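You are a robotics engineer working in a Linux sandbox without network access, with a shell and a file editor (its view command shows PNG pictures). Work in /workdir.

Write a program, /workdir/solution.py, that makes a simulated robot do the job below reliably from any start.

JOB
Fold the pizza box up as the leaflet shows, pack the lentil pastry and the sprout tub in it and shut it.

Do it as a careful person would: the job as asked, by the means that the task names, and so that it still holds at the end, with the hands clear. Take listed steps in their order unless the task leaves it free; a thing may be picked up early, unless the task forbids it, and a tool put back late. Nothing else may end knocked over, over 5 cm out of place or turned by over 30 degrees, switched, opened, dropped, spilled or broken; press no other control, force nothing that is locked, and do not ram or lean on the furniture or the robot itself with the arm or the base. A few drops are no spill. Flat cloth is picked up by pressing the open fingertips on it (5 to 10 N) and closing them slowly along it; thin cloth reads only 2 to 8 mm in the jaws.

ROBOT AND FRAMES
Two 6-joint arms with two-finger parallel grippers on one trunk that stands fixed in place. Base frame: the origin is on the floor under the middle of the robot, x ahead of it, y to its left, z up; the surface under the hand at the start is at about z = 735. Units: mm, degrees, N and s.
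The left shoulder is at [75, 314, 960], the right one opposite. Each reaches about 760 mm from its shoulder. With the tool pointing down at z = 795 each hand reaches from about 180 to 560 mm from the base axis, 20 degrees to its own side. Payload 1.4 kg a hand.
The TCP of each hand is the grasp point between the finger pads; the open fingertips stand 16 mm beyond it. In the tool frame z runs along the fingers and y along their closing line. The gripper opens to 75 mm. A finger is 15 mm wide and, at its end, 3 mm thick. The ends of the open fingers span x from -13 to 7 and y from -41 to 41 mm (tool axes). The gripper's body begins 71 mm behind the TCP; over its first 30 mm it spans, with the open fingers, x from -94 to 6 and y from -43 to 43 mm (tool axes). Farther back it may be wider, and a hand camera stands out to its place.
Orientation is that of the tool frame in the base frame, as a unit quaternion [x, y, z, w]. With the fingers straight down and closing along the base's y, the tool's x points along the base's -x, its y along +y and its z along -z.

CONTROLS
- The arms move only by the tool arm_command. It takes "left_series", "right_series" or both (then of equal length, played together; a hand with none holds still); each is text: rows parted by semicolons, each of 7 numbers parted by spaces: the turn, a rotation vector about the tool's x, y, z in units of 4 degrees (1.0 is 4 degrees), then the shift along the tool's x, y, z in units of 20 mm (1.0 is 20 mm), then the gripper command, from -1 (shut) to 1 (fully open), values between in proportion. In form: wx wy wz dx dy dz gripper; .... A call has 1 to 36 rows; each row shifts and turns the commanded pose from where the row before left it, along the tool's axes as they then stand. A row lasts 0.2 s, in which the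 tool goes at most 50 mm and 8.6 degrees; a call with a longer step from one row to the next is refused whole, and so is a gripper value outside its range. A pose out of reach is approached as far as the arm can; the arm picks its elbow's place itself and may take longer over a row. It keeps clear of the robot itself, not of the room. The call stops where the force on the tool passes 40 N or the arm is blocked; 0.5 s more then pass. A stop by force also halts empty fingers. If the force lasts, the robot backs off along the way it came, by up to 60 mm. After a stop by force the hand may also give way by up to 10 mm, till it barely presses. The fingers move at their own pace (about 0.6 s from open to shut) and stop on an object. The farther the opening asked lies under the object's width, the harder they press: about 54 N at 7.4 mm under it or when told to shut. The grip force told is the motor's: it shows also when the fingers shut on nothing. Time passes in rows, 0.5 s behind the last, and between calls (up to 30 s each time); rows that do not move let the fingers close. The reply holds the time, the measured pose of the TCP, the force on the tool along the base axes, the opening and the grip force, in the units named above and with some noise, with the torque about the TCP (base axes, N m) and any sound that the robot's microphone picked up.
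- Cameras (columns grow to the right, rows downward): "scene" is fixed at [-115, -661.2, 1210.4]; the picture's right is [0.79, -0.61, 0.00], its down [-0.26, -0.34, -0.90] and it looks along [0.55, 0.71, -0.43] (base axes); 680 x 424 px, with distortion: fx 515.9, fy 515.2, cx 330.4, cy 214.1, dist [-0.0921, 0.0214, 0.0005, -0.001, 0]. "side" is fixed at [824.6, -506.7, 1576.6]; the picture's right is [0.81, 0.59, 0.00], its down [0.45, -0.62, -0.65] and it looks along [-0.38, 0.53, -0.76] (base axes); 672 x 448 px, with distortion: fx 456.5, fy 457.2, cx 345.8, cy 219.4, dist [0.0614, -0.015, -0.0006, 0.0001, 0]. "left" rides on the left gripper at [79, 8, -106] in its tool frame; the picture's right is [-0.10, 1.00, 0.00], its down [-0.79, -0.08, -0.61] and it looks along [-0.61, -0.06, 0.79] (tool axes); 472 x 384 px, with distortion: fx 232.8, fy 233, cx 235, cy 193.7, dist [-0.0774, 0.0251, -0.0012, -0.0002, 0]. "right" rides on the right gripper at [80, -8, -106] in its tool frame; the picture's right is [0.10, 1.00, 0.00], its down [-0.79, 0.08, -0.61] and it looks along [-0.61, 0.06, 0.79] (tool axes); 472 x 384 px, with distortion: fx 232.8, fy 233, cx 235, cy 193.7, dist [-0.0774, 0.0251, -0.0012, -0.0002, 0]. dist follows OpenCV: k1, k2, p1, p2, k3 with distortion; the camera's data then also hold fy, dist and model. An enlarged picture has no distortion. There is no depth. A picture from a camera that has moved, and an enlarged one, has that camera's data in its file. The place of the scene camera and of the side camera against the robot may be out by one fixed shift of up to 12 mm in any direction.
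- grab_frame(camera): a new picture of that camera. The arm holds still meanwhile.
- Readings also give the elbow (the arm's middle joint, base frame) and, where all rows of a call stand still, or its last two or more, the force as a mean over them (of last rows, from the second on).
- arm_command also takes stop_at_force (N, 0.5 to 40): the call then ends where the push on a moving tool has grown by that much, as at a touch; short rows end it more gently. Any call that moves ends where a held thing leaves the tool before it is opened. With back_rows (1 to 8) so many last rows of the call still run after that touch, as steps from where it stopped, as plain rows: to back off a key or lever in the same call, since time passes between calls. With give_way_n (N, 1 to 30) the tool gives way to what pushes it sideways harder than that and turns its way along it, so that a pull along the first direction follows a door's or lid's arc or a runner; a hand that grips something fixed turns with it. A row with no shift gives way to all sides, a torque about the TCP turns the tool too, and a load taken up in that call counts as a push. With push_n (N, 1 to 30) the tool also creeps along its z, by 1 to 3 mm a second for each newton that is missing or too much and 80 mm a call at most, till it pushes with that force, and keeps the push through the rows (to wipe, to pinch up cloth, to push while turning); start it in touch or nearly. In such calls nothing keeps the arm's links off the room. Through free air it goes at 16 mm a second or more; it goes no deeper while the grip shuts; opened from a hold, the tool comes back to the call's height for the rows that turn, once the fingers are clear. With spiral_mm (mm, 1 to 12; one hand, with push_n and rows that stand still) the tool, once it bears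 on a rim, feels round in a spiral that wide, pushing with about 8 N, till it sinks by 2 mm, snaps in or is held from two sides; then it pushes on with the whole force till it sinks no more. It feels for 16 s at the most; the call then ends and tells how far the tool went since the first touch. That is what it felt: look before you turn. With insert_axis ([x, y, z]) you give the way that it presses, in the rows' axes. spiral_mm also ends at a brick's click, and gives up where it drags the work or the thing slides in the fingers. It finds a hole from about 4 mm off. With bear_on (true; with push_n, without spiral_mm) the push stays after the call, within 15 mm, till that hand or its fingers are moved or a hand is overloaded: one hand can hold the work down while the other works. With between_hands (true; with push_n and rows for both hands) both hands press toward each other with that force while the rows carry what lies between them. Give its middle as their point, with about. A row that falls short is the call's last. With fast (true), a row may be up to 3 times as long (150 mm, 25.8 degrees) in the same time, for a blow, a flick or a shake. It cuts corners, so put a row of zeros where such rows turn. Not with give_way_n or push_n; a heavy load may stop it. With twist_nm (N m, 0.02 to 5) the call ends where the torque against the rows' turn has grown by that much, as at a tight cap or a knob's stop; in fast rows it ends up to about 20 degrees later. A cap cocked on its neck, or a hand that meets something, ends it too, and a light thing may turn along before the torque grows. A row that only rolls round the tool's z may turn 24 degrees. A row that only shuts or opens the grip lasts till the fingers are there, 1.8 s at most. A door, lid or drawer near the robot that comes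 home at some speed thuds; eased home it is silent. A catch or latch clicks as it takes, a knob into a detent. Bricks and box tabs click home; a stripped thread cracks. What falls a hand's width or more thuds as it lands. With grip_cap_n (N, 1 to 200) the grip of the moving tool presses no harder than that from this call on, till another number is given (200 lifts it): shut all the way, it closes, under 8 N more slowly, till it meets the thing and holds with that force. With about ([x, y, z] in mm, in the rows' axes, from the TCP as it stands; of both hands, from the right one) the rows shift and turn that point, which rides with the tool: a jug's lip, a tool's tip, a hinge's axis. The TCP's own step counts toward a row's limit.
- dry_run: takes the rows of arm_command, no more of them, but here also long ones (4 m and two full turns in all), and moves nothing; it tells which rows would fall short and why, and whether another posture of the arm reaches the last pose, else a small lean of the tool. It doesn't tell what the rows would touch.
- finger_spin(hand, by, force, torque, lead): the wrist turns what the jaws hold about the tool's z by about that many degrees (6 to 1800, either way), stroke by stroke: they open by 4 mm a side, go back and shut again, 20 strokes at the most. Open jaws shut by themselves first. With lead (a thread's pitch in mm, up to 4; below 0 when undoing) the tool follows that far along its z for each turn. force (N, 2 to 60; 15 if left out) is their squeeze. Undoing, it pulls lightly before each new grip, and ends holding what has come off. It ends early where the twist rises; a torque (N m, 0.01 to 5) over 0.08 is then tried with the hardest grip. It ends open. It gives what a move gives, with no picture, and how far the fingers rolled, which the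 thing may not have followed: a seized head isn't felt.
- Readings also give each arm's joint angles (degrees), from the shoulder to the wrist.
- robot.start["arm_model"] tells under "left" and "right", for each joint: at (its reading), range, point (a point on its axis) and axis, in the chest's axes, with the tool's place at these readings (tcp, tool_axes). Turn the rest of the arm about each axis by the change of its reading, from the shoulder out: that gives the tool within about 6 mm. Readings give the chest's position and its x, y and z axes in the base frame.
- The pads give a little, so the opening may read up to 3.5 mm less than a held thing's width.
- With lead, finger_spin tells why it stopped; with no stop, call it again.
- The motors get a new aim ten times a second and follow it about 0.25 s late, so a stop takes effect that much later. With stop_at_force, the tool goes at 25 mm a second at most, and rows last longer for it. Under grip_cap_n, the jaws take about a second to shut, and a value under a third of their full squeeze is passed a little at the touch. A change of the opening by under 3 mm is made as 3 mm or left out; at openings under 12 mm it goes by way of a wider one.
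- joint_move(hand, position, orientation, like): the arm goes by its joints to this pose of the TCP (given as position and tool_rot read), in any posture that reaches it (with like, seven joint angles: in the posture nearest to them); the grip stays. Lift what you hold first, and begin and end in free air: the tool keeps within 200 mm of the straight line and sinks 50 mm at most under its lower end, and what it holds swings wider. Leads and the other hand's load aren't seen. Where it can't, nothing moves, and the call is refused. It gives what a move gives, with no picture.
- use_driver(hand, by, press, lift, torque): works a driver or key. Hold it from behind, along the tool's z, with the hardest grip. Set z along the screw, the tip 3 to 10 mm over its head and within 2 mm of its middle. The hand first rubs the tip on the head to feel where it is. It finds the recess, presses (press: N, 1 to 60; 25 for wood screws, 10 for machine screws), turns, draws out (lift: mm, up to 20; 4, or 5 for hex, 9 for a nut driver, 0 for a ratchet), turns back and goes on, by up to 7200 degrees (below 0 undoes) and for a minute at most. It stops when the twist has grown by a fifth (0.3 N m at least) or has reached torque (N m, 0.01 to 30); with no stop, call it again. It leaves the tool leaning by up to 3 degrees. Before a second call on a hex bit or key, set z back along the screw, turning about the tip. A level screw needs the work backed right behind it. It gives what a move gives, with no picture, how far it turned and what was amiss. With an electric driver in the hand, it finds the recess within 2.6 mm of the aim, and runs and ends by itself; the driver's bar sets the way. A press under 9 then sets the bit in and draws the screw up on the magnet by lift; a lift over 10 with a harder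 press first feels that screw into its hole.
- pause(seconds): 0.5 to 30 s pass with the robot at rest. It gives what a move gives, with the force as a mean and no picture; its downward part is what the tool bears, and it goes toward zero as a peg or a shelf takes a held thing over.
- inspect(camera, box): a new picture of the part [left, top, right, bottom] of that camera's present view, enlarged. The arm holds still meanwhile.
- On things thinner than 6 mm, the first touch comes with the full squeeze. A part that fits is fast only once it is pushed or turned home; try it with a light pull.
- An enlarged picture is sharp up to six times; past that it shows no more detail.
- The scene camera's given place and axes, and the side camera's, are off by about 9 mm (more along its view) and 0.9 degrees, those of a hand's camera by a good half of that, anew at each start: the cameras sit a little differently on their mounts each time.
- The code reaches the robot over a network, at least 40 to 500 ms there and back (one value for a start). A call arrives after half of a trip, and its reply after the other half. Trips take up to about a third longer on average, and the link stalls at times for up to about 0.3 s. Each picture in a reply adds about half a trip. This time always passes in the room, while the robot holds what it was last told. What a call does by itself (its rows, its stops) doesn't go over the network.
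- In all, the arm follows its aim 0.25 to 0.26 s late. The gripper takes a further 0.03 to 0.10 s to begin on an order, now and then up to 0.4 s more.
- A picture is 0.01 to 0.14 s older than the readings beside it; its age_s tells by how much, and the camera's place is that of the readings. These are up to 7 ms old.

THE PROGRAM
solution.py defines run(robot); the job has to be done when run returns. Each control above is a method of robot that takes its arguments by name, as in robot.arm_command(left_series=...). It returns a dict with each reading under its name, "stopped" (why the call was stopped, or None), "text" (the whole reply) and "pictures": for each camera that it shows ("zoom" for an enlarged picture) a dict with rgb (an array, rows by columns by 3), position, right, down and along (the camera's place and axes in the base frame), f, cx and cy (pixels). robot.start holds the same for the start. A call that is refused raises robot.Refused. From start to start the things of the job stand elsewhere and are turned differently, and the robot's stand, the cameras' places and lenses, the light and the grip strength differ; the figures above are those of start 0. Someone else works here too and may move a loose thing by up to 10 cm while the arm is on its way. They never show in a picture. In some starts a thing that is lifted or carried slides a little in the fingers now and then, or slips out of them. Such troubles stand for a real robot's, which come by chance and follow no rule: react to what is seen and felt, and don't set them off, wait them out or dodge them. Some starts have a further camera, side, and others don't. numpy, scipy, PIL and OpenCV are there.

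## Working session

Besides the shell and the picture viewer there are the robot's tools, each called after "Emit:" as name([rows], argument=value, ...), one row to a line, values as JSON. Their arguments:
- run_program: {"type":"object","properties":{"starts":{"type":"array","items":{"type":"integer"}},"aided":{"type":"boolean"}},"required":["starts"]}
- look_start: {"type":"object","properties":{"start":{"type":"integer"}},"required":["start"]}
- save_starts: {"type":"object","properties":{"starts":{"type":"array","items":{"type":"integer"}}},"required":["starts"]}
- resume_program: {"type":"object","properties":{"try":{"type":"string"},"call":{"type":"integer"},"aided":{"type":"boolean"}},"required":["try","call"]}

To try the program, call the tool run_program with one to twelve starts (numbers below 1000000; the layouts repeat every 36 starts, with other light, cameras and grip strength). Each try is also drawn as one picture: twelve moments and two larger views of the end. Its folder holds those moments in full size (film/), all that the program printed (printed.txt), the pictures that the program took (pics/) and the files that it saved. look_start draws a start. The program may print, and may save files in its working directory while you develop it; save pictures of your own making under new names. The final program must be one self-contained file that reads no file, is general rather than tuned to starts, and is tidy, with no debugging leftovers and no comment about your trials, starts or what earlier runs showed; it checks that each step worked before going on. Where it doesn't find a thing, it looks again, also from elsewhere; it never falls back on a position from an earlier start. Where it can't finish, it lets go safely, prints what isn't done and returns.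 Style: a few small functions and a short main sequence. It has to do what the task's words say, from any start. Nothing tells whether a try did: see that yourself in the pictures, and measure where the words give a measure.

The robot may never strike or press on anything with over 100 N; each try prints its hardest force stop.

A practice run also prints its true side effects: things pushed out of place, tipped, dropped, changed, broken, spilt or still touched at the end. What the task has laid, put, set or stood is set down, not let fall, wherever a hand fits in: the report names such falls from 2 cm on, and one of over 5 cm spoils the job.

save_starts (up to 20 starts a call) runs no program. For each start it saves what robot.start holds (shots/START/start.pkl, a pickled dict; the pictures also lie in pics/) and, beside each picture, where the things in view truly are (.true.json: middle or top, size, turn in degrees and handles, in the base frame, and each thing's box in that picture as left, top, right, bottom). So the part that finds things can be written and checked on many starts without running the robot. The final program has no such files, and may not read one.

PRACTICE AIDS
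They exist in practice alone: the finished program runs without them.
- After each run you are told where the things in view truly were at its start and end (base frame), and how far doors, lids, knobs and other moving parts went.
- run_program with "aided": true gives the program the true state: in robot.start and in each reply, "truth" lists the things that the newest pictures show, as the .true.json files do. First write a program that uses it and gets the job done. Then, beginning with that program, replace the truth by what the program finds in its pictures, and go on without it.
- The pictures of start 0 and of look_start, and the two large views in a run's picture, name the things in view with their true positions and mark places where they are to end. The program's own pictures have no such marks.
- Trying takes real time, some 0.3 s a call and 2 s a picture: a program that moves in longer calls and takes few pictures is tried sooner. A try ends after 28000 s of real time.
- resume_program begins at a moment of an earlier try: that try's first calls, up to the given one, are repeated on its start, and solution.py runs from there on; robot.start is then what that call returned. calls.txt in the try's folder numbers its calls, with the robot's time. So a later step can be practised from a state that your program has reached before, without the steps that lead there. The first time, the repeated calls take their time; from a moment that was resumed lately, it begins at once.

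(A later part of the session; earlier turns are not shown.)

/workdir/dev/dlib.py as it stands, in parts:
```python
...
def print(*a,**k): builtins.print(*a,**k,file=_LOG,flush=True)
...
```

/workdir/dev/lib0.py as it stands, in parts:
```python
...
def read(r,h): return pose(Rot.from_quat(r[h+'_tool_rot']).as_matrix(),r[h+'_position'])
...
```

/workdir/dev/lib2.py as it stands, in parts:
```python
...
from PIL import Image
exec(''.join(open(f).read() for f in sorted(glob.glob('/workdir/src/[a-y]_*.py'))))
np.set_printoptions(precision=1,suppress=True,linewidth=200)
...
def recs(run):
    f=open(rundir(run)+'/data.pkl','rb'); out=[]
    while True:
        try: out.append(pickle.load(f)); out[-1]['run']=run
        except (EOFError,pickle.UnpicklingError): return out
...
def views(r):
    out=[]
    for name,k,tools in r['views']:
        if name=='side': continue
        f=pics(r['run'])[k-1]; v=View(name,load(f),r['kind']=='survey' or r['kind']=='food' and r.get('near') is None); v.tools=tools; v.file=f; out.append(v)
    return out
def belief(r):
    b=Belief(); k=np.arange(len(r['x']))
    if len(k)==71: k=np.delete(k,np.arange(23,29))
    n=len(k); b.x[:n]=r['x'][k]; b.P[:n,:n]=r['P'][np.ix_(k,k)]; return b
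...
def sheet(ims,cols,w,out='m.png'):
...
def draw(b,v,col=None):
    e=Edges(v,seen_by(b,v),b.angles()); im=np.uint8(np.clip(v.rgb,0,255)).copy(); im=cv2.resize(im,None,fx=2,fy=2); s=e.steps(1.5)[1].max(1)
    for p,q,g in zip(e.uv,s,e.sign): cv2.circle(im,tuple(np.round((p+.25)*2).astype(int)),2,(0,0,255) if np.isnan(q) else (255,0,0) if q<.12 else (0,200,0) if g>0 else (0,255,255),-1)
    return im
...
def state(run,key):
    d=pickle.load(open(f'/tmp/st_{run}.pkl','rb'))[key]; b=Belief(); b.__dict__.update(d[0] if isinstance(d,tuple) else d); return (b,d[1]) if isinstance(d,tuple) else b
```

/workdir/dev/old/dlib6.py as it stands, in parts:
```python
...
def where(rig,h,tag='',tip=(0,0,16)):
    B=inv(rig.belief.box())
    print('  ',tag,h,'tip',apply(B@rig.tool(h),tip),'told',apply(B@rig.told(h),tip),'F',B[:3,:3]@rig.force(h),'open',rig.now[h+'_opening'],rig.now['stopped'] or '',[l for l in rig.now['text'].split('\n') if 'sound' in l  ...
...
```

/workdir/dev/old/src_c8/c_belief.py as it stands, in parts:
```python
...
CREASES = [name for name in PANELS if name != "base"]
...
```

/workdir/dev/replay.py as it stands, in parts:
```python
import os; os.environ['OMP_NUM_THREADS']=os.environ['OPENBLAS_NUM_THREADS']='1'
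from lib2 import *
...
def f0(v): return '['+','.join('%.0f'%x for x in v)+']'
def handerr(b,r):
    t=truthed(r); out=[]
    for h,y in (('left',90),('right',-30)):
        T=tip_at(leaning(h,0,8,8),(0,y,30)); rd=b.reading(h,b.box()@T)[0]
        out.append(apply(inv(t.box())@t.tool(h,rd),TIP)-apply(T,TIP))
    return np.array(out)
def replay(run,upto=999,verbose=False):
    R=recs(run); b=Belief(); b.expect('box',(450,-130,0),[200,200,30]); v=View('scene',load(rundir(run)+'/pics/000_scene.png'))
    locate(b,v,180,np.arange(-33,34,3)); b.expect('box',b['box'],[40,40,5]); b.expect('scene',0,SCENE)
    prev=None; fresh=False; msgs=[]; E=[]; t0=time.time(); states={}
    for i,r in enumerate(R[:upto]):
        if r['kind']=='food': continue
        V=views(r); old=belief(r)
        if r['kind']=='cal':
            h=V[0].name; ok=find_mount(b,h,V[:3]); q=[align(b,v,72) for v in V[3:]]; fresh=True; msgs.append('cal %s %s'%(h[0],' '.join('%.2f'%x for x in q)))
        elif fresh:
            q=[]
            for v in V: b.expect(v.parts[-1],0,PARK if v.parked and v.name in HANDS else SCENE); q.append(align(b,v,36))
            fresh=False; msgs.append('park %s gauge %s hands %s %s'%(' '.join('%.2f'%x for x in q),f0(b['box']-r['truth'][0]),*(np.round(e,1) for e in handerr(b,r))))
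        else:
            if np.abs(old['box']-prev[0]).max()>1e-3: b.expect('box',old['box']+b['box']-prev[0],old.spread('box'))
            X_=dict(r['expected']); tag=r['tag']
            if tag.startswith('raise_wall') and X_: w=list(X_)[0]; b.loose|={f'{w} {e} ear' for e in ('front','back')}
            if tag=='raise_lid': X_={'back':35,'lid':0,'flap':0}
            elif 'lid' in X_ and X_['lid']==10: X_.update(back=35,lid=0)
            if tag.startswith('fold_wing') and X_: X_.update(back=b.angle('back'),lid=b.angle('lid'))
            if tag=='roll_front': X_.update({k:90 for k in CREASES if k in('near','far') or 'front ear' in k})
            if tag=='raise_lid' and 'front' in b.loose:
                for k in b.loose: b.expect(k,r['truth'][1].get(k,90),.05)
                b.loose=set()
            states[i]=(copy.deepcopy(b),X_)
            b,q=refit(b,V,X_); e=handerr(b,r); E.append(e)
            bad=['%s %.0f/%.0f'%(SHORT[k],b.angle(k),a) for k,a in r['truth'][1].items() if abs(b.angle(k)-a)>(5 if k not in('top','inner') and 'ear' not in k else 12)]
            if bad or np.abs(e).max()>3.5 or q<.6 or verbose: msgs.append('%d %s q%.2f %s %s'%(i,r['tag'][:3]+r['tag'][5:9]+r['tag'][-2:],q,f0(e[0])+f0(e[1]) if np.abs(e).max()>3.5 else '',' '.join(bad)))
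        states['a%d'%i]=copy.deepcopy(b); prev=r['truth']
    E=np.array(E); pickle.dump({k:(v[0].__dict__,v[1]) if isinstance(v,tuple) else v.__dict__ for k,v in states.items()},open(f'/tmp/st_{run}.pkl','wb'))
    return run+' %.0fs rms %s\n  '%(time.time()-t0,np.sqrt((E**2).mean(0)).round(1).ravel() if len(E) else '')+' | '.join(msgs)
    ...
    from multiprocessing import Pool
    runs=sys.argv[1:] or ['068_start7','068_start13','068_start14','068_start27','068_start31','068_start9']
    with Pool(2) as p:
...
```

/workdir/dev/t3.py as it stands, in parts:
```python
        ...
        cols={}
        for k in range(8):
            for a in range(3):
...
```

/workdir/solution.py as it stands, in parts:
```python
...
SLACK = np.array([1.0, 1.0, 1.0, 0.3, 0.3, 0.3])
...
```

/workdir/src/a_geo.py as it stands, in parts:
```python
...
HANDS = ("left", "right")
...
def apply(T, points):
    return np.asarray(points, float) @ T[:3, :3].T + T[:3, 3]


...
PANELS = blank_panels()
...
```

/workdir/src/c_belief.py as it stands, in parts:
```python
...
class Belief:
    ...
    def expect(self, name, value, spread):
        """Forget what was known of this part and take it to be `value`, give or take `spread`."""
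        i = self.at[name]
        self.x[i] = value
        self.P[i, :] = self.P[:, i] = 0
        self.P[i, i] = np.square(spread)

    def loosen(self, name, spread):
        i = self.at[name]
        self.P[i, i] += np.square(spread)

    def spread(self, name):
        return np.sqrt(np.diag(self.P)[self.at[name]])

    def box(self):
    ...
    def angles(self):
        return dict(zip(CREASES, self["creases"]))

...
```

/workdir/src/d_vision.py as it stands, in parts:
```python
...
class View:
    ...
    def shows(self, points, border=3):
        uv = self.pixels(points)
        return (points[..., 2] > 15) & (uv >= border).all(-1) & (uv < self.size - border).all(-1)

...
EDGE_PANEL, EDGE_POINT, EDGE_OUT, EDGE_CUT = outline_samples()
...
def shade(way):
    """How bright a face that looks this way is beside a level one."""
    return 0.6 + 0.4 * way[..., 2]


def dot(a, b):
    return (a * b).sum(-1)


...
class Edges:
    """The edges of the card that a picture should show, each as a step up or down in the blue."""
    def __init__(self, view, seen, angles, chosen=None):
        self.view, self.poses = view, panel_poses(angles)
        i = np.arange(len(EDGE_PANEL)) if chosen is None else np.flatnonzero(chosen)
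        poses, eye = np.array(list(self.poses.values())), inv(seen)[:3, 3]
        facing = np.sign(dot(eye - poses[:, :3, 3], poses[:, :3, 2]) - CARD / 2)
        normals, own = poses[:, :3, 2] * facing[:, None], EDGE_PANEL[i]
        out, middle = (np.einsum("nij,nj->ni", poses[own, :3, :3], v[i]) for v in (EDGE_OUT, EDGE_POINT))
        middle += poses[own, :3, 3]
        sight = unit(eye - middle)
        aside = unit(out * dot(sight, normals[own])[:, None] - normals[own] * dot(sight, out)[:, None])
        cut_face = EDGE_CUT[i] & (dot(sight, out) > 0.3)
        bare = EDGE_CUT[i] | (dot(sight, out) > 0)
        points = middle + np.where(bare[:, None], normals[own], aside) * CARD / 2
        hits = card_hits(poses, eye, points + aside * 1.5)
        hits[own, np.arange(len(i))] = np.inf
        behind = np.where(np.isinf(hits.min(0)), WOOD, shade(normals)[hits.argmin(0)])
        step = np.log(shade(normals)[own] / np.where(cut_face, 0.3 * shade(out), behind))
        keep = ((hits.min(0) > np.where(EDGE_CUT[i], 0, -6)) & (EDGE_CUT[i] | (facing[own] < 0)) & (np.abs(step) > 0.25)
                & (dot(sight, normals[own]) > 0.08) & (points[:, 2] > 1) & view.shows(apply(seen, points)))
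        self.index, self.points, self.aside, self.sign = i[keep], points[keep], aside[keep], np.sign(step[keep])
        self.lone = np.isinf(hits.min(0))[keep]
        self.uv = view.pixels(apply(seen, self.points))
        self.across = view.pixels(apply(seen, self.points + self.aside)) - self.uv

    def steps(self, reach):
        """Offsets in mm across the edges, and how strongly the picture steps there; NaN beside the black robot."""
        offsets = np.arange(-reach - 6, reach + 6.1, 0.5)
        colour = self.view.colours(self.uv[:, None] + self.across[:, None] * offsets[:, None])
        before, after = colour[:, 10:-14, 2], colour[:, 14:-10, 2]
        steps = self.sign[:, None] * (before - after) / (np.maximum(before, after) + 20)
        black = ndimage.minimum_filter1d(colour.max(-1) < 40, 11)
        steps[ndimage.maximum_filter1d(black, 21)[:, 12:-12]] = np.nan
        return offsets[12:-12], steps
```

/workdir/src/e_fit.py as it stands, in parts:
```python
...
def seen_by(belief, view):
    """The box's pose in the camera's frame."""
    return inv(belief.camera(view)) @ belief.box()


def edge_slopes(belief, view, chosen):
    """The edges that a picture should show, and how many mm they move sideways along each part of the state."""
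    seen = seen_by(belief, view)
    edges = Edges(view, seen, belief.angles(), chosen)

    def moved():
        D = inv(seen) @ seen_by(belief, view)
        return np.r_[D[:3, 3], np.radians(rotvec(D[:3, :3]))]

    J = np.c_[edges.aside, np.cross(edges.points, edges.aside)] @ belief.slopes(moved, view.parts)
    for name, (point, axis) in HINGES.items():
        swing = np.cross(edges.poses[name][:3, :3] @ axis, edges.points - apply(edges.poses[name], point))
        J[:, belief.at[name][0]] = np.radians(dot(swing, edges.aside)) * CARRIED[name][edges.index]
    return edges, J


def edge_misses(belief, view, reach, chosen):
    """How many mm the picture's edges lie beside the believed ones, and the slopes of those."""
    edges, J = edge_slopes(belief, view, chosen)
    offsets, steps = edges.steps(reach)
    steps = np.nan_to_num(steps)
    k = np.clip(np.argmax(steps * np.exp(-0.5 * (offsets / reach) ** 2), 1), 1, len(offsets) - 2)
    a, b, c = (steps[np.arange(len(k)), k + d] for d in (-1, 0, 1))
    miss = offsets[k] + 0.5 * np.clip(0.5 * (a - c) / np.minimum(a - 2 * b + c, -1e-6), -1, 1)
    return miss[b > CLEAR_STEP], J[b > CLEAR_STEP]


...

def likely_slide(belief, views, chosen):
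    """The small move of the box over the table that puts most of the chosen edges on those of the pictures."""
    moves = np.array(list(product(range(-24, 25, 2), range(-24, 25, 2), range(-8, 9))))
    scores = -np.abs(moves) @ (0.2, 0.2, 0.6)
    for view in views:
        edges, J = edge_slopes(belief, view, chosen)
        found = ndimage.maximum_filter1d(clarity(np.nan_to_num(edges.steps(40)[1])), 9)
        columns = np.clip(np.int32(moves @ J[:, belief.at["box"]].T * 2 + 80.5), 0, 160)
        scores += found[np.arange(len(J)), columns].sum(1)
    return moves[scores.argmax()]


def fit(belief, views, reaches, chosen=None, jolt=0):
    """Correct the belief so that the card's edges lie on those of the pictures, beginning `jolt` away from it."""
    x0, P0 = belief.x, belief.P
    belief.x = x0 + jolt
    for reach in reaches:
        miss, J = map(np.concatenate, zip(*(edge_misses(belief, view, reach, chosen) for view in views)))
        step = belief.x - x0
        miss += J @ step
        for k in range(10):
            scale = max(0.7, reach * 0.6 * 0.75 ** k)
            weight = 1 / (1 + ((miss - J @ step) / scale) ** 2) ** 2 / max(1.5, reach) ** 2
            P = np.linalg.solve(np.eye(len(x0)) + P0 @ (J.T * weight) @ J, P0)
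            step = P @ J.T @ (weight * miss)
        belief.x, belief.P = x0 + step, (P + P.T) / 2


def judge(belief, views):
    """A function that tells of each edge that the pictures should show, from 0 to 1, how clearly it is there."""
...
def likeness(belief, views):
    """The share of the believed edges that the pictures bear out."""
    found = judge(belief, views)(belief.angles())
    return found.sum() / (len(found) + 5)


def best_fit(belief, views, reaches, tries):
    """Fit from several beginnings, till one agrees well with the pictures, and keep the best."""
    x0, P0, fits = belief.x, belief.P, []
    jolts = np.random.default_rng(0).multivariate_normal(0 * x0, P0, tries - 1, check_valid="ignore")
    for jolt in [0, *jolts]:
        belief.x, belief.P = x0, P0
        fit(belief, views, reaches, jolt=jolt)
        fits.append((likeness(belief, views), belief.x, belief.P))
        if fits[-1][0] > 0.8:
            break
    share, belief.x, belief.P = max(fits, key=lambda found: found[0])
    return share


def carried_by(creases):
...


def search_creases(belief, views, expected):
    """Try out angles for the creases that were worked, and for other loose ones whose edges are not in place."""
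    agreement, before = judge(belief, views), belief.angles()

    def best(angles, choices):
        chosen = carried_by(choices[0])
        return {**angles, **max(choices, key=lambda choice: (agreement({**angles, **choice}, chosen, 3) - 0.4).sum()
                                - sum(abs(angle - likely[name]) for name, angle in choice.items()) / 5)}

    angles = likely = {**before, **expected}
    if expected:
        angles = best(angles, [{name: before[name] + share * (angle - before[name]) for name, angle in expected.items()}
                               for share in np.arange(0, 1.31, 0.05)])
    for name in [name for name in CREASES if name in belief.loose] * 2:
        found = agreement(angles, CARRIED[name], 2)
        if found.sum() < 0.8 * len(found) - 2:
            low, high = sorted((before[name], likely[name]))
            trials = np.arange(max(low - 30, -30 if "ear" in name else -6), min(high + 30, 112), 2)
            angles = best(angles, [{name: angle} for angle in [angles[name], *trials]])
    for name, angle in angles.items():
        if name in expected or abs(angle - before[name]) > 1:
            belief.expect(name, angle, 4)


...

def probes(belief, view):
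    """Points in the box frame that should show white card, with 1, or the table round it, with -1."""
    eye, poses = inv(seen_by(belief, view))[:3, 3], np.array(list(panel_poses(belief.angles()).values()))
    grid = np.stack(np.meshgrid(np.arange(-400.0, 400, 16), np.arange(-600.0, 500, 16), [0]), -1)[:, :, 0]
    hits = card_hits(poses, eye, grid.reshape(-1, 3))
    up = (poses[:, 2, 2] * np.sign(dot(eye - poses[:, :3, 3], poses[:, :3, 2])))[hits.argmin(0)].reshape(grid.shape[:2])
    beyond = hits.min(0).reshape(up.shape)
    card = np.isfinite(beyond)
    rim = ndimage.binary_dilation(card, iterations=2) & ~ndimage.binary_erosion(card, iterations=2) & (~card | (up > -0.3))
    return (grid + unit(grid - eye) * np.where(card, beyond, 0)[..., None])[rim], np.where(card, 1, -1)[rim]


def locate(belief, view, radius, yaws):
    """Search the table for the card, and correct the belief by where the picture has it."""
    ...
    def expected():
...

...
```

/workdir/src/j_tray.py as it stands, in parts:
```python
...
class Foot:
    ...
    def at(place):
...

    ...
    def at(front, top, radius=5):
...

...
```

View /workdir/dev/m.png

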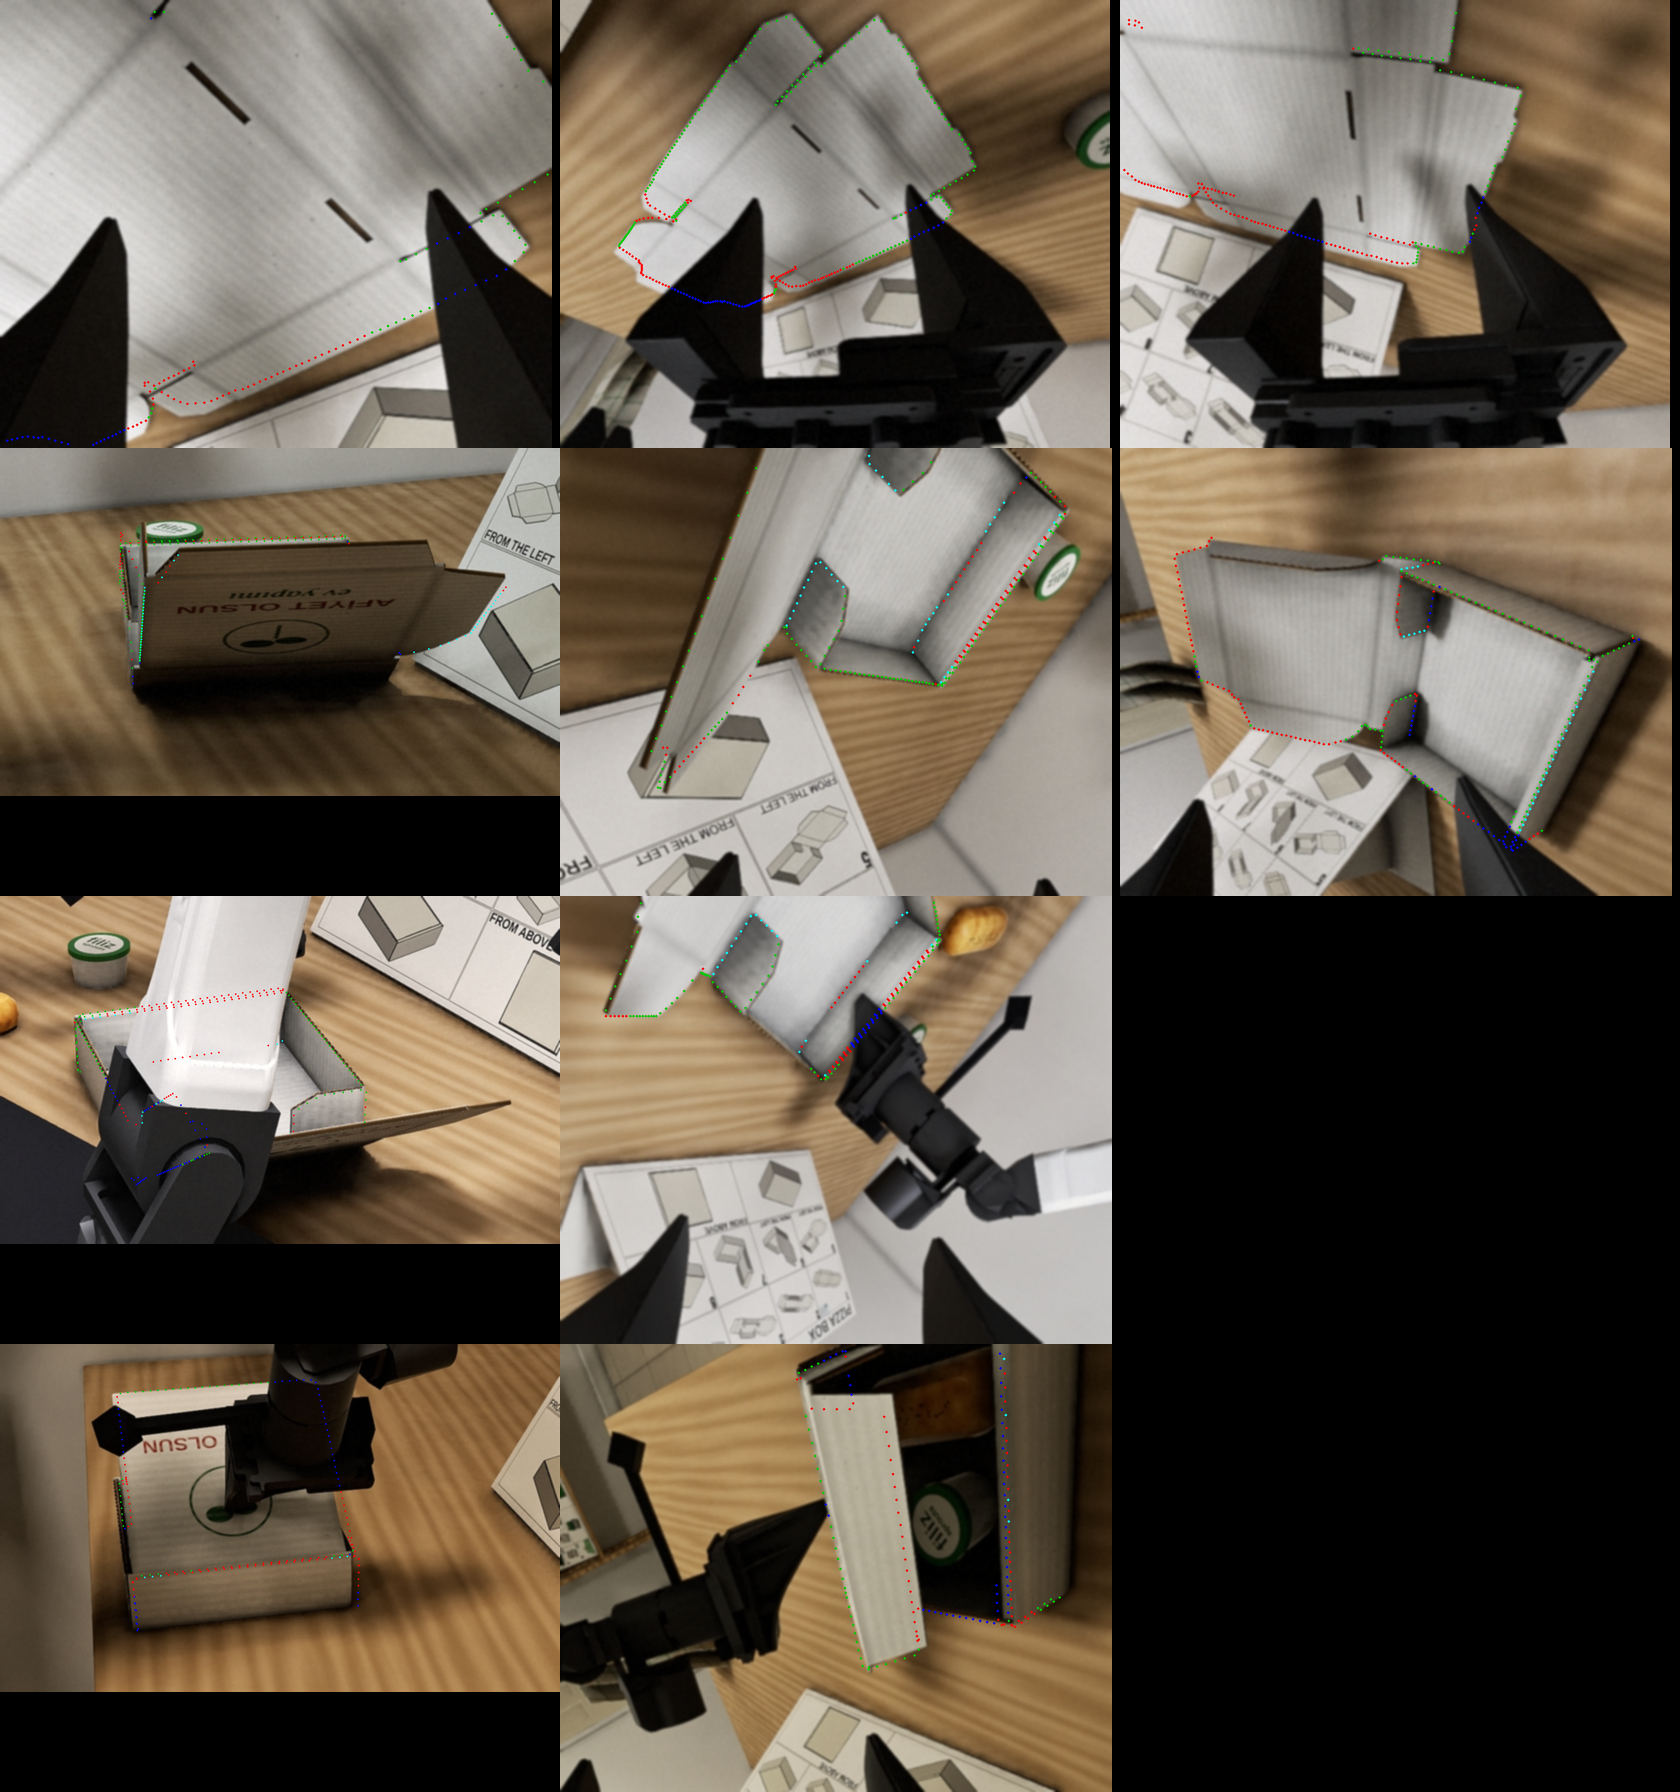

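```bash
cd /workdir/dev; cat > v5.py <<'E'
import os; os.environ['OMP_NUM_THREADS']='1'
src=open('lib2.py').read().replace("exec(''.join(open(f).read() for f in sorted(glob.glob('/workdir/src/[a-y]_*.py'))))","exec(''.join(open(f).read() for f in sorted(glob.glob('/workdir/src/[a-y]_*.py'))).replace('& (points[:, 2] > 1) ','').replace('(np.abs(step) > 0.25)','True').replace('self.lone =','self.L=dict(locals()); self.lone =').replace('maximum_filter1d(black, 21)','maximum_filter1d(black, 1)'))")
exec(src)
from collections import defaultdict
D=defaultdict(list); names=list(PANELS)
for run in ('068_start7','068_start13','068_start14','068_start31'):
    R=recs(run)
    for i,r in enumerate(R):
        if r['kind']!='survey' or i<20 or (i%3 and r['tag'].startswith('raise_wall')): continue
        b=state(run,'a%d'%i); V=views(r)
        for k,a in r['truth'][1].items(): b.expect(k,a,.5)
        for h in HANDS: b.expect(h+' slack',0,SLACK)
        fit(b,V,(4,3,2))
        for v in V:
            e=Edges(v,seen_by(b,v),b.angles()); L=e.L; k=L['keep']; o,s=e.steps(3)
            near=np.abs(o)<=1.5; m=s[:,near].max(1); at=o[np.nan_to_num(s).argmax(1)]
            cut=EDGE_CUT[e.index]; cf=L['cut_face'][k]; lone=e.lone; conv=L['bare'][k]; st=L['step'][k]; low=e.points[:,2]<2.5
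            for j in range(len(m)):
                if np.isnan(m[j]): continue
                c=('cutface' if cf[j] else 'cutsil' if cut[j] else 'bottom' if low[j] else 'crease-conv' if conv[j] else 'crease-sil')+('' if cf[j] else '/wood' if lone[j] else '/card')
                D[c,int(np.digitize(st[j],[-.5,-.25,0,.25,.5]))].append((m[j]>.12,at[j]))
for k in sorted(D):
    a=np.array(D[k]); 
    if len(a)>100: print(k,len(a),'hit %.2f'%a[:,0].mean(),'off %.1f'%np.median(a[a[:,0]>0,1]),end=' | ')
E
python3 v5.py
```

```text
('bottom/wood', 4) 1463 hit 0.72 off -1.5 | ('bottom/wood', 5) 2104 hit 0.85 off -0.5 | ('crease-conv/card', 0) 2974 hit 0.91 off 0.0 | ('crease-conv/card', 1) 2456 hit 0.79 off 0.5 | ('crease-conv/card', 2) 1036 hit 0.60 off 0.5 | ('crease-conv/card', 3) 1317 hit 0.59 off 0.0 | ('crease-conv/card', 4) 2681 hit 0.72 off 1.5 | ('crease-conv/card', 5) 2697 hit 0.91 off 1.5 | ('crease-conv/wood', 5) 482 hit 0.91 off 1.5 | ('crease-sil/card', 2) 1519 hit 0.19 off 0.5 | ('crease-sil/card', 3) 753 hit 0.47 off -0.5 | ('crease-sil/card', 4) 426 hit 0.92 off 0.0 | ('crease-sil/card', 5) 465 hit 1.00 off 0.0 | ('crease-sil/wood', 2) 589 hit 0.93 off -1.0 | ('crease-sil/wood', 5) 6393 hit 0.82 off -0.5 | ('cutface', 3) 522 hit 0.92 off 0.0 | ('cutface', 4) 115 hit 0.97 off 0.0 | ('cutface', 5) 24972 hit 0.92 off 0.0 | ('cutsil/card', 0) 3986 hit 0.68 off 1.0 | ('cutsil/card', 1) 3229 hit 0.55 off 0.5 | ('cutsil/card', 2) 844 hit 0.60 off 1.5 | ('cutsil/card', 3) 1613 hit 0.90 off -0.5 | ('cutsil/wood', 2) 617 hit 0.98 off -0.5 | ('cutsil/wood', 4) 1100 hit 0.61 off 0.0 | ('cutsil/wood', 5) 29767 hit 0.93 off 0.0 | 
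```

```bash
cd /workdir; python3 - <<'E'
s=open('src/d_vision.py').read()
s=s.replace("return 0.6 + 0.4 * way[..., 2]","return np.interp(way[..., 2], (-1, 0, 1), (0.1, 0.6, 1))")
a=s.index("        step = np.log("); b=s.index("        self.uv =")
s=s[:a]+'''        step = np.where(cut_face, 1, np.log(shade(normals)[own] / behind))
        fold = (facing[own] < 0) & (hits.min(0) > -6) & (~bare | (step < 0))
        keep = (np.where(EDGE_CUT[i], hits.min(0) > 0, fold) & (np.abs(step) > 0.25) & (dot(sight, normals[own]) > 0.08)
                & view.shows(apply(seen, points)))
        self.index, self.points, self.aside, self.sign = i[keep], points[keep], aside[keep], np.sign(step[keep])
'''+s[b:]
s=s.replace("steps[ndimage.maximum_filter1d(black, 21)[:, 12:-12]] = np.nan","steps[ndimage.maximum_filter1d(black, 1 if self.view.parked else 21)[:, 12:-12]] = np.nan")
s=s.replace("NaN beside the black robot","NaN at the black gripper")
open('src/d_vision.py','w').write(s)

s=open('src/c_belief.py').read()
s=s.replace('''    def spread(self, name):
        return np.sqrt(np.diag(self.P)[self.at[name]])
''','''    def shift(self, name, value, spread):
        """This part has moved to about `value`."""
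        self.x[self.at[name]] = value
        self.loosen(name, spread)
''')
open('src/c_belief.py','w').write(s)

s=open('src/e_fit.py').read()
s=s.replace('def edge_slopes(belief, view, chosen)','def edge_slopes(belief, view)').replace('edges = Edges(view, seen, belief.angles(), chosen)','edges = Edges(view, seen, belief.angles())')
s=s.replace('def edge_misses(belief, view, reach, chosen)','def edge_misses(belief, view, reach)').replace('edge_slopes(belief, view, chosen)','edge_slopes(belief, view)').replace('edge_misses(belief, view, reach, chosen)','edge_misses(belief, view, reach)')
s=s.replace('def likely_slide(belief, views, chosen)','def likely_slide(belief, views)').replace('most of the chosen edges','most of its edges').replace('(0.2, 0.2, 0.6)','(0.5, 0.5, 1.5)')
s=s.replace('def fit(belief, views, reaches, chosen=None, jolt=0)','def fit(belief, views, reaches, jolt=0)').replace("jolt=jolt","jolt")
s=s.replace("scale = max(0.7, reach * 0.6 * 0.75 ** k)","scale = max(0.8, reach * 0.8 * 0.85 ** k)").replace("for k in range(10):","for k in range(8):")
a=s.index('def search_creases'); b=s.index('def probes')
s=s[:a]+'''def search_creases(belief, views, before):
    """Where the edges of loose panels are not in place, try other angles; `before` holds those of the worked ones."""
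    agreement, likely = judge(belief, views), belief.angles()

    def best(angles, choices):
        chosen = carried_by(choices[0])
        found = agreement(angles, chosen, 2)
        if found.sum() >= 0.8 * len(found) - 2:
            return angles
        return {**angles, **max(choices, key=lambda choice: (agreement({**angles, **choice}, chosen, 3) - 0.5).sum()
                                - sum(abs(angle - likely[name]) for name, angle in choice.items()) / 4)}

    angles = best(likely, [{name: angle + share * (likely[name] - angle) for name, angle in before.items()}
                           for share in np.linspace(0, 1.3, 27)])
    for name in [name for name in CREASES if name in belief.loose] * 2:
        low, high = sorted((before.get(name, likely[name]), likely[name]))
        trials = np.arange(max(low - 30, -30 if "ear" in name else -6), min(high + 30, 112), 2)
        angles = best(angles, [{name: angle} for angle in [angles[name], *trials]])
    for name, angle in angles.items():
        if abs(angle - likely[name]) > 1:
            belief.expect(name, angle, 4)


def follow(belief, views, before):
    """Find where the box has slid and how its creases stand now; returns how well the pictures then agree."""
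    belief.shift("box", belief["box"] + likely_slide(belief, views), [4, 4, 1.5])
    placed = copy.deepcopy(belief)
    fit(placed, views, (4, 3, 2))
    placed.x[belief.at["creases"]] = belief["creases"]
    search_creases(placed, views, before)
    belief.x[belief.at["creases"]] = placed["creases"]
    belief.shift("creases", placed["creases"], 0)
    fit(belief, views, (5, 4, 3, 2, 2), placed.x - belief.x)
    return likeness(belief, views)


def refit(belief, views, expected):
    """The belief brought up to date with these pictures, and how well they agree with it."""
    before = {name: belief.angle(name) for name in expected}
    belief.loose.update(expected)
    for name in belief.loose:
        belief.shift(name, expected.get(name, belief.angle(name)), 4 if name in expected else 2)
    best = copy.deepcopy(belief)
    share = follow(best, views, before)
    for view in views:
        if share < 0.6:
            moved = copy.deepcopy(belief)
            moved.loosen("box", [100, 100, 15])
            locate(moved, view, 144, np.arange(-20, 21, 4))
            share, best = max((share + 0.001, best), (follow(moved, views, before), moved), key=lambda pair: pair[0])
    for hand in HANDS:
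        best.expect(hand + " slack", 0, SLACK)
    return best, share


'''+s[b:]
s=s.replace('''    for name, angle in angles.items():
        if abs(angle - likely[name]) > 1:
            belief.expect(name, angle, 4)
''','''    return list(angles.values())
''').replace('''    placed.x[belief.at["creases"]] = belief["creases"]
    search_creases(placed, views, before)
    belief.x[belief.at["creases"]] = placed["creases"]
    belief.shift("creases", placed["creases"], 0)
''','''    placed.shift("creases", belief["creases"], 0)
    angles = search_creases(placed, views, before)
    for each in (belief, placed):
        each.shift("creases", angles, 0)
''')
open('src/e_fit.py','w').write(s)
s=open('dev/replay.py').read()
s=s.replace("b.expect('box',old['box']+b['box']-prev[0],old.spread('box'))","b.shift('box',old['box']+b['box']-prev[0],[4,4,2])")
s=s.replace("X_={'back':35,'lid':0,'flap':0}","X_={'back':35,'lid':0}; b.expect('flap',-3,3)")
s=s.replace("if bad or np.abs(e).max()>3.5 or q<.6 or verbose:","bad=[x for x in bad if not(x.startswith(('top','inner')) and 'front' not in b.loose)]\n            if bad or np.abs(e).max()>3.5 or q<.6 or verbose:")
open('dev/replay.py','w').write(s)
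E
cd dev; time python3 replay.py | cut -c1-1100
```

```text
068_start7 17s rms [0.9 1.  0.2 0.6 1.2 0.1]
  cal l 0.97 0.95 0.95 | cal r 0.96 0.93 0.95 | park 0.98 0.95 0.94 gauge [-6,-3,-1] hands [-29.9   9.   -3.7] [-0.7  0.5 -0.1] | cal l 0.90 0.96 0.86 | cal r 0.95 0.95 0.93 | park 0.98 0.94 0.95 gauge [-6,-2,-0] hands [-0.7  0.4  0.2] [-0.3  0.8  0.1] | 36 rolfronnt q0.86  top 47/70 inner 95/108 | 37 rolfronnt q0.88  inner 70/98 | 42 folwing 1 q0.80  flap -1/-6 | 43 folflapap q0.79  flap -1/-6
068_start13 50s rms [ 4.1 17.3  0.7  1.1 18.2  0.1]
  cal l 0.94 0.93 0.86 | cal r 0.94 0.96 0.95 | park 0.98 0.98 0.97 gauge [-5,-2,0] hands [-50.8  41.1  -7.1] [-0.6  0.1 -0.3] | cal l 0.82 0.88 0.69 | cal r 0.95 0.96 0.80 | park 0.98 0.98 0.87 gauge [-6,-1,0] hands [-0.8  1.1  0. ] [-0.2  0.6  0. ] | 26 rai_wal-1 q0.95 [-10,2,-1][-0,0,-0]  | 28 rai_wal-1 q0.88  near 71/41 | 44 rolfronnt q0.85  NFE 76/90 inner 63/98 | 49 folwing 1 q0.77  flap -1/-7 | 50 folflapap q0.83  flap -1/-7 | 66 shuut q0.70  flap 36/63 | 67 shuut q0.67 [5,4,-0][3,4,-0] back 111/86 lid 58/81 flap 49/88 | 68 shuut q0.57  back 105/86 lid 59/81 flap 49/88 | 69 shuut q0.34 [1,44,-0][-0,43,0] back 100/86 lid 60/81 flap 51/88 | 70 shuut q0.69 [0,-3,-0][-1,-4,0] back 92/86 lid 75/81 flap 33/88 | 71 shuut q0.49 [6,35,-0][4,35,0] back 63/86 lid 104/81 flap 57/88 | 72 shuut q0.30 [-2,108,-0][-2,108,0] lid 32/81 flap 42/88 | 73 shuut q0.34 [-26,-13,-5][2,-46,0] back 57/86 lid 29/81 FW 104/91 flap 49/88
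068_start14 20s rms [0.6 0.8 0.1 0.6 0.5 0.2]
  cal l 0.92 0.90 0.96 | cal r 0.97 0.87 0.95 | park 0.98 0.95 0.97 gauge [-5,10,1] hands [-0.4  0.8  0.1] [0.1 0.5 0.3] | cal l 0.96 0.88 0.95 | cal r 0.96 0.89 0.95 | park 0.98 0.96 0.97 gauge [-4,11,1] hands [-0.1  1.   0.1] [0.3 0.7 0.2] | 28 rai_wal 1 q0.90  far 44/36
068_start27 28s rms [1.1 0.8 0.4 0.6 0.7 0.2]
  cal l 0.96 0.89 0.93 | cal r 0.94 0.87 0.95 | park 0.79 0.94 0.95 gauge [-10,1,0] hands [-1.4  0.9  0.1] [-0.4  0.5  0. ] | cal l 0.89 0.87 0.79 | cal r 0.94 0.91 0.93 | park 0.62 0.93 0.93 gauge [-10,-1,1] hands [-1.4  0.8  0.5] [0.2 0.5 0.3] | 29 rolfronnt q0.76  NFE 76/90 top 43/80 | 33 folwing 1 q0.64  NW 74/90 | 34 folwing 1 q0.73  NW 68/90 flap 0/-6 | 35 folflapap q0.62  flap -0/-6
068_start31 49s rms [3.7 2.5 0.7 0.6 2.3 0.1]
  cal l 0.91 0.89 0.84 | cal r 0.97 0.96 0.96 | park 0.98 0.98 0.92 gauge [-5,-1,-0] hands [-65.2  33.9  -8.2] [-0.3  0.4 -0.3] | cal l 0.81 0.91 0.62 | cal r 0.95 0.96 0.96 | park 0.98 0.98 0.88 gauge [-7,-0,1] hands [-1.   0.8  0.2] [ 0.   0.6 -0. ] | 36 rai_wal 1 q0.94  far 45/34 | 49 folwing 1 q0.70  back 39/34 lid 1/8 flap -1/-7 | 50 folflapap q0.84  flap -1/-7 | 52 -- q0.78  flap 68/61 | 55 movfoodry q0.79  flap 68/61 | 57 -- q0.79  flap 68/61 | 61 movfoodub q0.81  flap 67/61 | 63 shuut q0.75  flap 67/61 | 64 shuut q0.59  back 108/86 lid 62/81 flap 55/88 | 65 shuut q0.59  back 103/86 lid 61/81 flap 54/88 | 66 shuut q0.88  flap 45/88 | 67 shuut q0.70  flap 48/88 | 68 shuut q0.84  flap 56/88 | 69 shuut q0.73 [-10,11,-2][1,-0,-0] flap 58/88 | 70 shuut q0.60 [-23,12,-4][1,-14,-0] back 107/86 lid 60/81 flap 39/88
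068_start9 22s rms [1.3 1.2 0.2 2.9 1.8 0.2]
  cal l 0.94 0.92 0.90 | cal r 0.94 0.96 0.95 | park 0.98 0.97 0.98 gauge [-2,3,-0] hands [-0.3 -0.   0.1] [ 3.4 -0.8  0.2] | 11 draag q0.99 [0,-0,0][4,-0,-0]  | cal l 0.97 0.93 0.90 | cal r 0.96 0.95 0.95 | park 0.98 0.96 0.97 gauge [-2,4,0] hands [-0.7  0.6  0.3] [ 3.1  1.4 -0.2] | 34 rolfronnt q0.85  inner 81/98 | 39 folwing 1 q0.77  flap -1/-6 | 40 folflapap q0.74  flap -1/-6 | 51 movfoodub q0.82 [1,2,0][4,2,-0]  | 53 shuut q0.78 [1,2,0][4,3,-0]  | 54 shuut q0.81 [2,1,0][4,2,-0]  | 55 shuut q0.81 [2,3,0][4,3,-0]  | 56 shuut q0.81 [1,1,0][4,2,-0] 
real	1m43.319s
user	3m13.209s
sys	0m1.672s
```

```bash
cd /workdir; python3 - <<'E'
s=open('src/e_fit.py').read()
a=s.index('def search_creases'); b=s.index('def follow')
s=s[:a]+'''def search_creases(belief, views, before):
    """Where the edges of the worked panels are not in place, try other angles; `before` holds their last ones."""
    agreement, likely = judge(belief, views), belief.angles()

    def best(angles, choices):
        chosen = carried_by(choices[0])
        found = agreement(angles, chosen, 2)
        if found.sum() >= 0.8 * len(found) - 2:
            return angles
        return {**angles, **max(choices, key=lambda choice: (agreement({**angles, **choice}, chosen, 3) - 0.5).sum()
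                                - max(abs(angle - likely[name]) for name, angle in choice.items()) / 3)}

    angles = best(likely, [{name: angle + share * (likely[name] - angle) for name, angle in before.items()}
                           for share in np.linspace(0, 1.1, 23)])
    for name in [name for name in CREASES if name in before] * 2:
        trials = np.arange(-30 if "ear" in name else -4, 96 if name in ("back", "lid", "front") else 110, 2)
        angles = best(angles, [{name: angle} for angle in [angles[name], *trials]])
    return list(angles.values())


'''+s[b:]
open('src/e_fit.py','w').write(s)
s=open('dev/replay.py').read()
a=s.index("            X_=dict(r"); b=s.index("            states[i]=")
s=s[:a]+'''            X_=dict(r['expected']); tag=r['tag']
            if tag.startswith('raise_wall') and X_ and list(X_.values())[0]>70: w=list(X_)[0]; X_.update({f'{w} {e} ear':b.angle(f'{w} {e} ear') for e in ('front','back')})
            if tag=='raise_lid': X_={'back':35,'lid':1}; b.shift('flap',-4,2)
            if tag=='fold_flap' and X_: X_={'flap':62,'back':b.angle('back')}
            if tag.startswith('fold_wing') and X_: X_.update(back=b.angle('back')); X_.pop('lid',0)
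            if tag=='roll_front' and X_['front']==90:
                for k in b.loose-{'front'}: b.expect(k,{'top':81,'inner':98}.get(k,90),1)
                X_={'front':90}
            elif tag=='roll_front' or X_.get('lid')==50: X_={**{k:b.angle(k) for k in b.loose},**(X_ if tag!='shut' else dict(back=88,lid=92,flap=88))}
            if tag=='raise_lid' and 'front' in b.loose:
                for k in b.loose: b.expect(k,r['truth'][1].get(k,90),.05)
                b.loose=set()
'''+s[b:]
s=s.replace("(5 if k not in('top','inner') and 'ear' not in k else 12)]","(5 if k not in('top','inner','flap') and 'ear' not in k else 12)]").replace('np.abs(e).max()>3.5','np.abs(e).max()>4.5').replace("msgs.append('cal %s %s'%(h[0],' '.join('%.2f'%x for x in q)))","msgs.append('cal %.2f'%min(q))").replace("msgs.append('park %s gauge %s hands %s %s'%(' '.join('%.2f'%x for x in q),f0(b['box']-r['truth'][0]),*(np.round(e,1) for e in handerr(b,r))))","msgs.append('park %.2f'%min(q))")
open('dev/replay.py','w').write(s)
E
cd dev; time python3 replay.py | cut -c1-1100
```

```text
068_start7 16s rms [0.9 1.  0.2 0.6 1.1 0.1]
  cal 0.95 | cal 0.93 | park 0.94 | cal 0.86 | cal 0.93 | park 0.94
068_start13 44s rms [1.7 2.  0.2 0.7 1.4 0.1]
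  cal 0.86 | cal 0.94 | park 0.97 | cal 0.69 | cal 0.80 | park 0.87 | 26 rai_wal-1 q0.95 [-10,2,-1][-0,0,-0]  | 30 draag q0.92  near 42/59 | 31 draag q0.95  near 42/59 | 71 shuut q0.91  flap 75/88 | 72 shuut q0.70  flap 75/88 | 73 shuut q0.90 [-3,10,-1][-0,5,0] 
068_start14 20s rms [0.6 0.7 0.1 0.6 0.5 0.2]
  cal 0.90 | cal 0.87 | park 0.95 | cal 0.88 | cal 0.89 | park 0.96 | 28 rai_wal 1 q0.88  far 49/36
068_start27 23s rms [1.1 0.7 0.4 0.6 0.7 0.2]
  cal 0.89 | cal 0.87 | park 0.79 | cal 0.79 | cal 0.91 | park 0.62
068_start31 35s rms [2.8 3.2 0.5 0.6 0.9 0.1]
  cal 0.84 | cal 0.96 | park 0.92 | cal 0.62 | cal 0.95 | park 0.88 | 36 rai_wal 1 q0.92  far 47/34 | 64 shuut q0.95  flap 75/88 | 65 shuut q0.84  flap 75/88 | 68 shuut q0.85  flap 75/88 | 69 shuut q0.74 [-10,11,-2][1,-0,-0] flap 76/88 | 70 shuut q0.90 [-16,19,-3][1,0,-0] flap 76/88
068_start9 20s rms [1.4 1.  0.2 2.8 1.6 0.2]
  cal 0.90 | cal 0.94 | park 0.97 | cal 0.90 | cal 0.95 | park 0.96
real	1m26.897s
user	2m45.725s
sys	0m2.001s
```

```bash
cd /workdir/dev; python3 - <<'E'
from lib2 import *
ims=[]
for run,i in (('068_start14',28),('068_start31',36)):
    b=state(run,'a%d'%i); r=recs(run)[i]; V=views(r); print(r['expected'],belief(r).angle('far'),r['truth'][1].get('far'))
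    for v in V:
        im=draw(b,v); e=Edges(v,seen_by(b,v),b.angles(),CARRIED['far']); lo=np.maximum((e.uv.min(0)*2-40).astype(int),0); hi=(e.uv.max(0)*2+40).astype(int); ims.append(im[lo[1]:hi[1],lo[0]:hi[0]])
    ag=judge(b,V)
    print([(a,int((ag({**b.angles(),'far':a},CARRIED['far'],3)-.5).sum()),int((ag({**b.angles(),'far':a},CARRIED['far'],1)-.5).sum())) for a in range(24,60,4)])
sheet(ims,3,520)
for run in ('068_start7','068_start14','068_start27','068_start31','068_start9'):
    print(run,[round(r['truth'][1][w]) for w,t in (('near','raise_wall -1'),('far','raise_wall 1')) for r in recs(run) if r['tag']==t and r['kind']=='survey'])
E
```

```text
{'far': np.float64(53.4)} 40.4 35.7
[(24, 93, 69), (28, 99, 87), (32, 101, 101), (36, 101, 101), (40, 100, 99), (44, 101, 90), (48, 94, 74), (52, 84, 57), (56, 76, 34)]
{'far': np.float64(54.5)} 41.5 34.1
[(24, 103, 74), (28, 106, 99), (32, 107, 107), (36, 108, 107), (40, 108, 105), (44, 108, 96), (48, 101, 83), (52, 94, 76), (56, 81, 38)]
068_start7 [7, 19, 24, 30, 73, 80, 7, 18, 26, 33, 44, 78, 87]
068_start14 [5, 16, 25, 32, 35, 37, 71, 82, 0, 14, 26, 33, 40, 36, 48, 48, 52, 46, 54, 55, 70, 84]
068_start27 [15, 23, 30, 71, 82, 12, 23, 31, 75, 86]
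068_start31 [15, 25, 31, 36, 72, 76, 79, 79, 79, 80, 15, 25, 32, 35, 42, 34, 78, 89]
068_start9 [13, 22, 29, 36, 69, 81, 1, 0, 8, 21, 30, 38, 79, 89]
```

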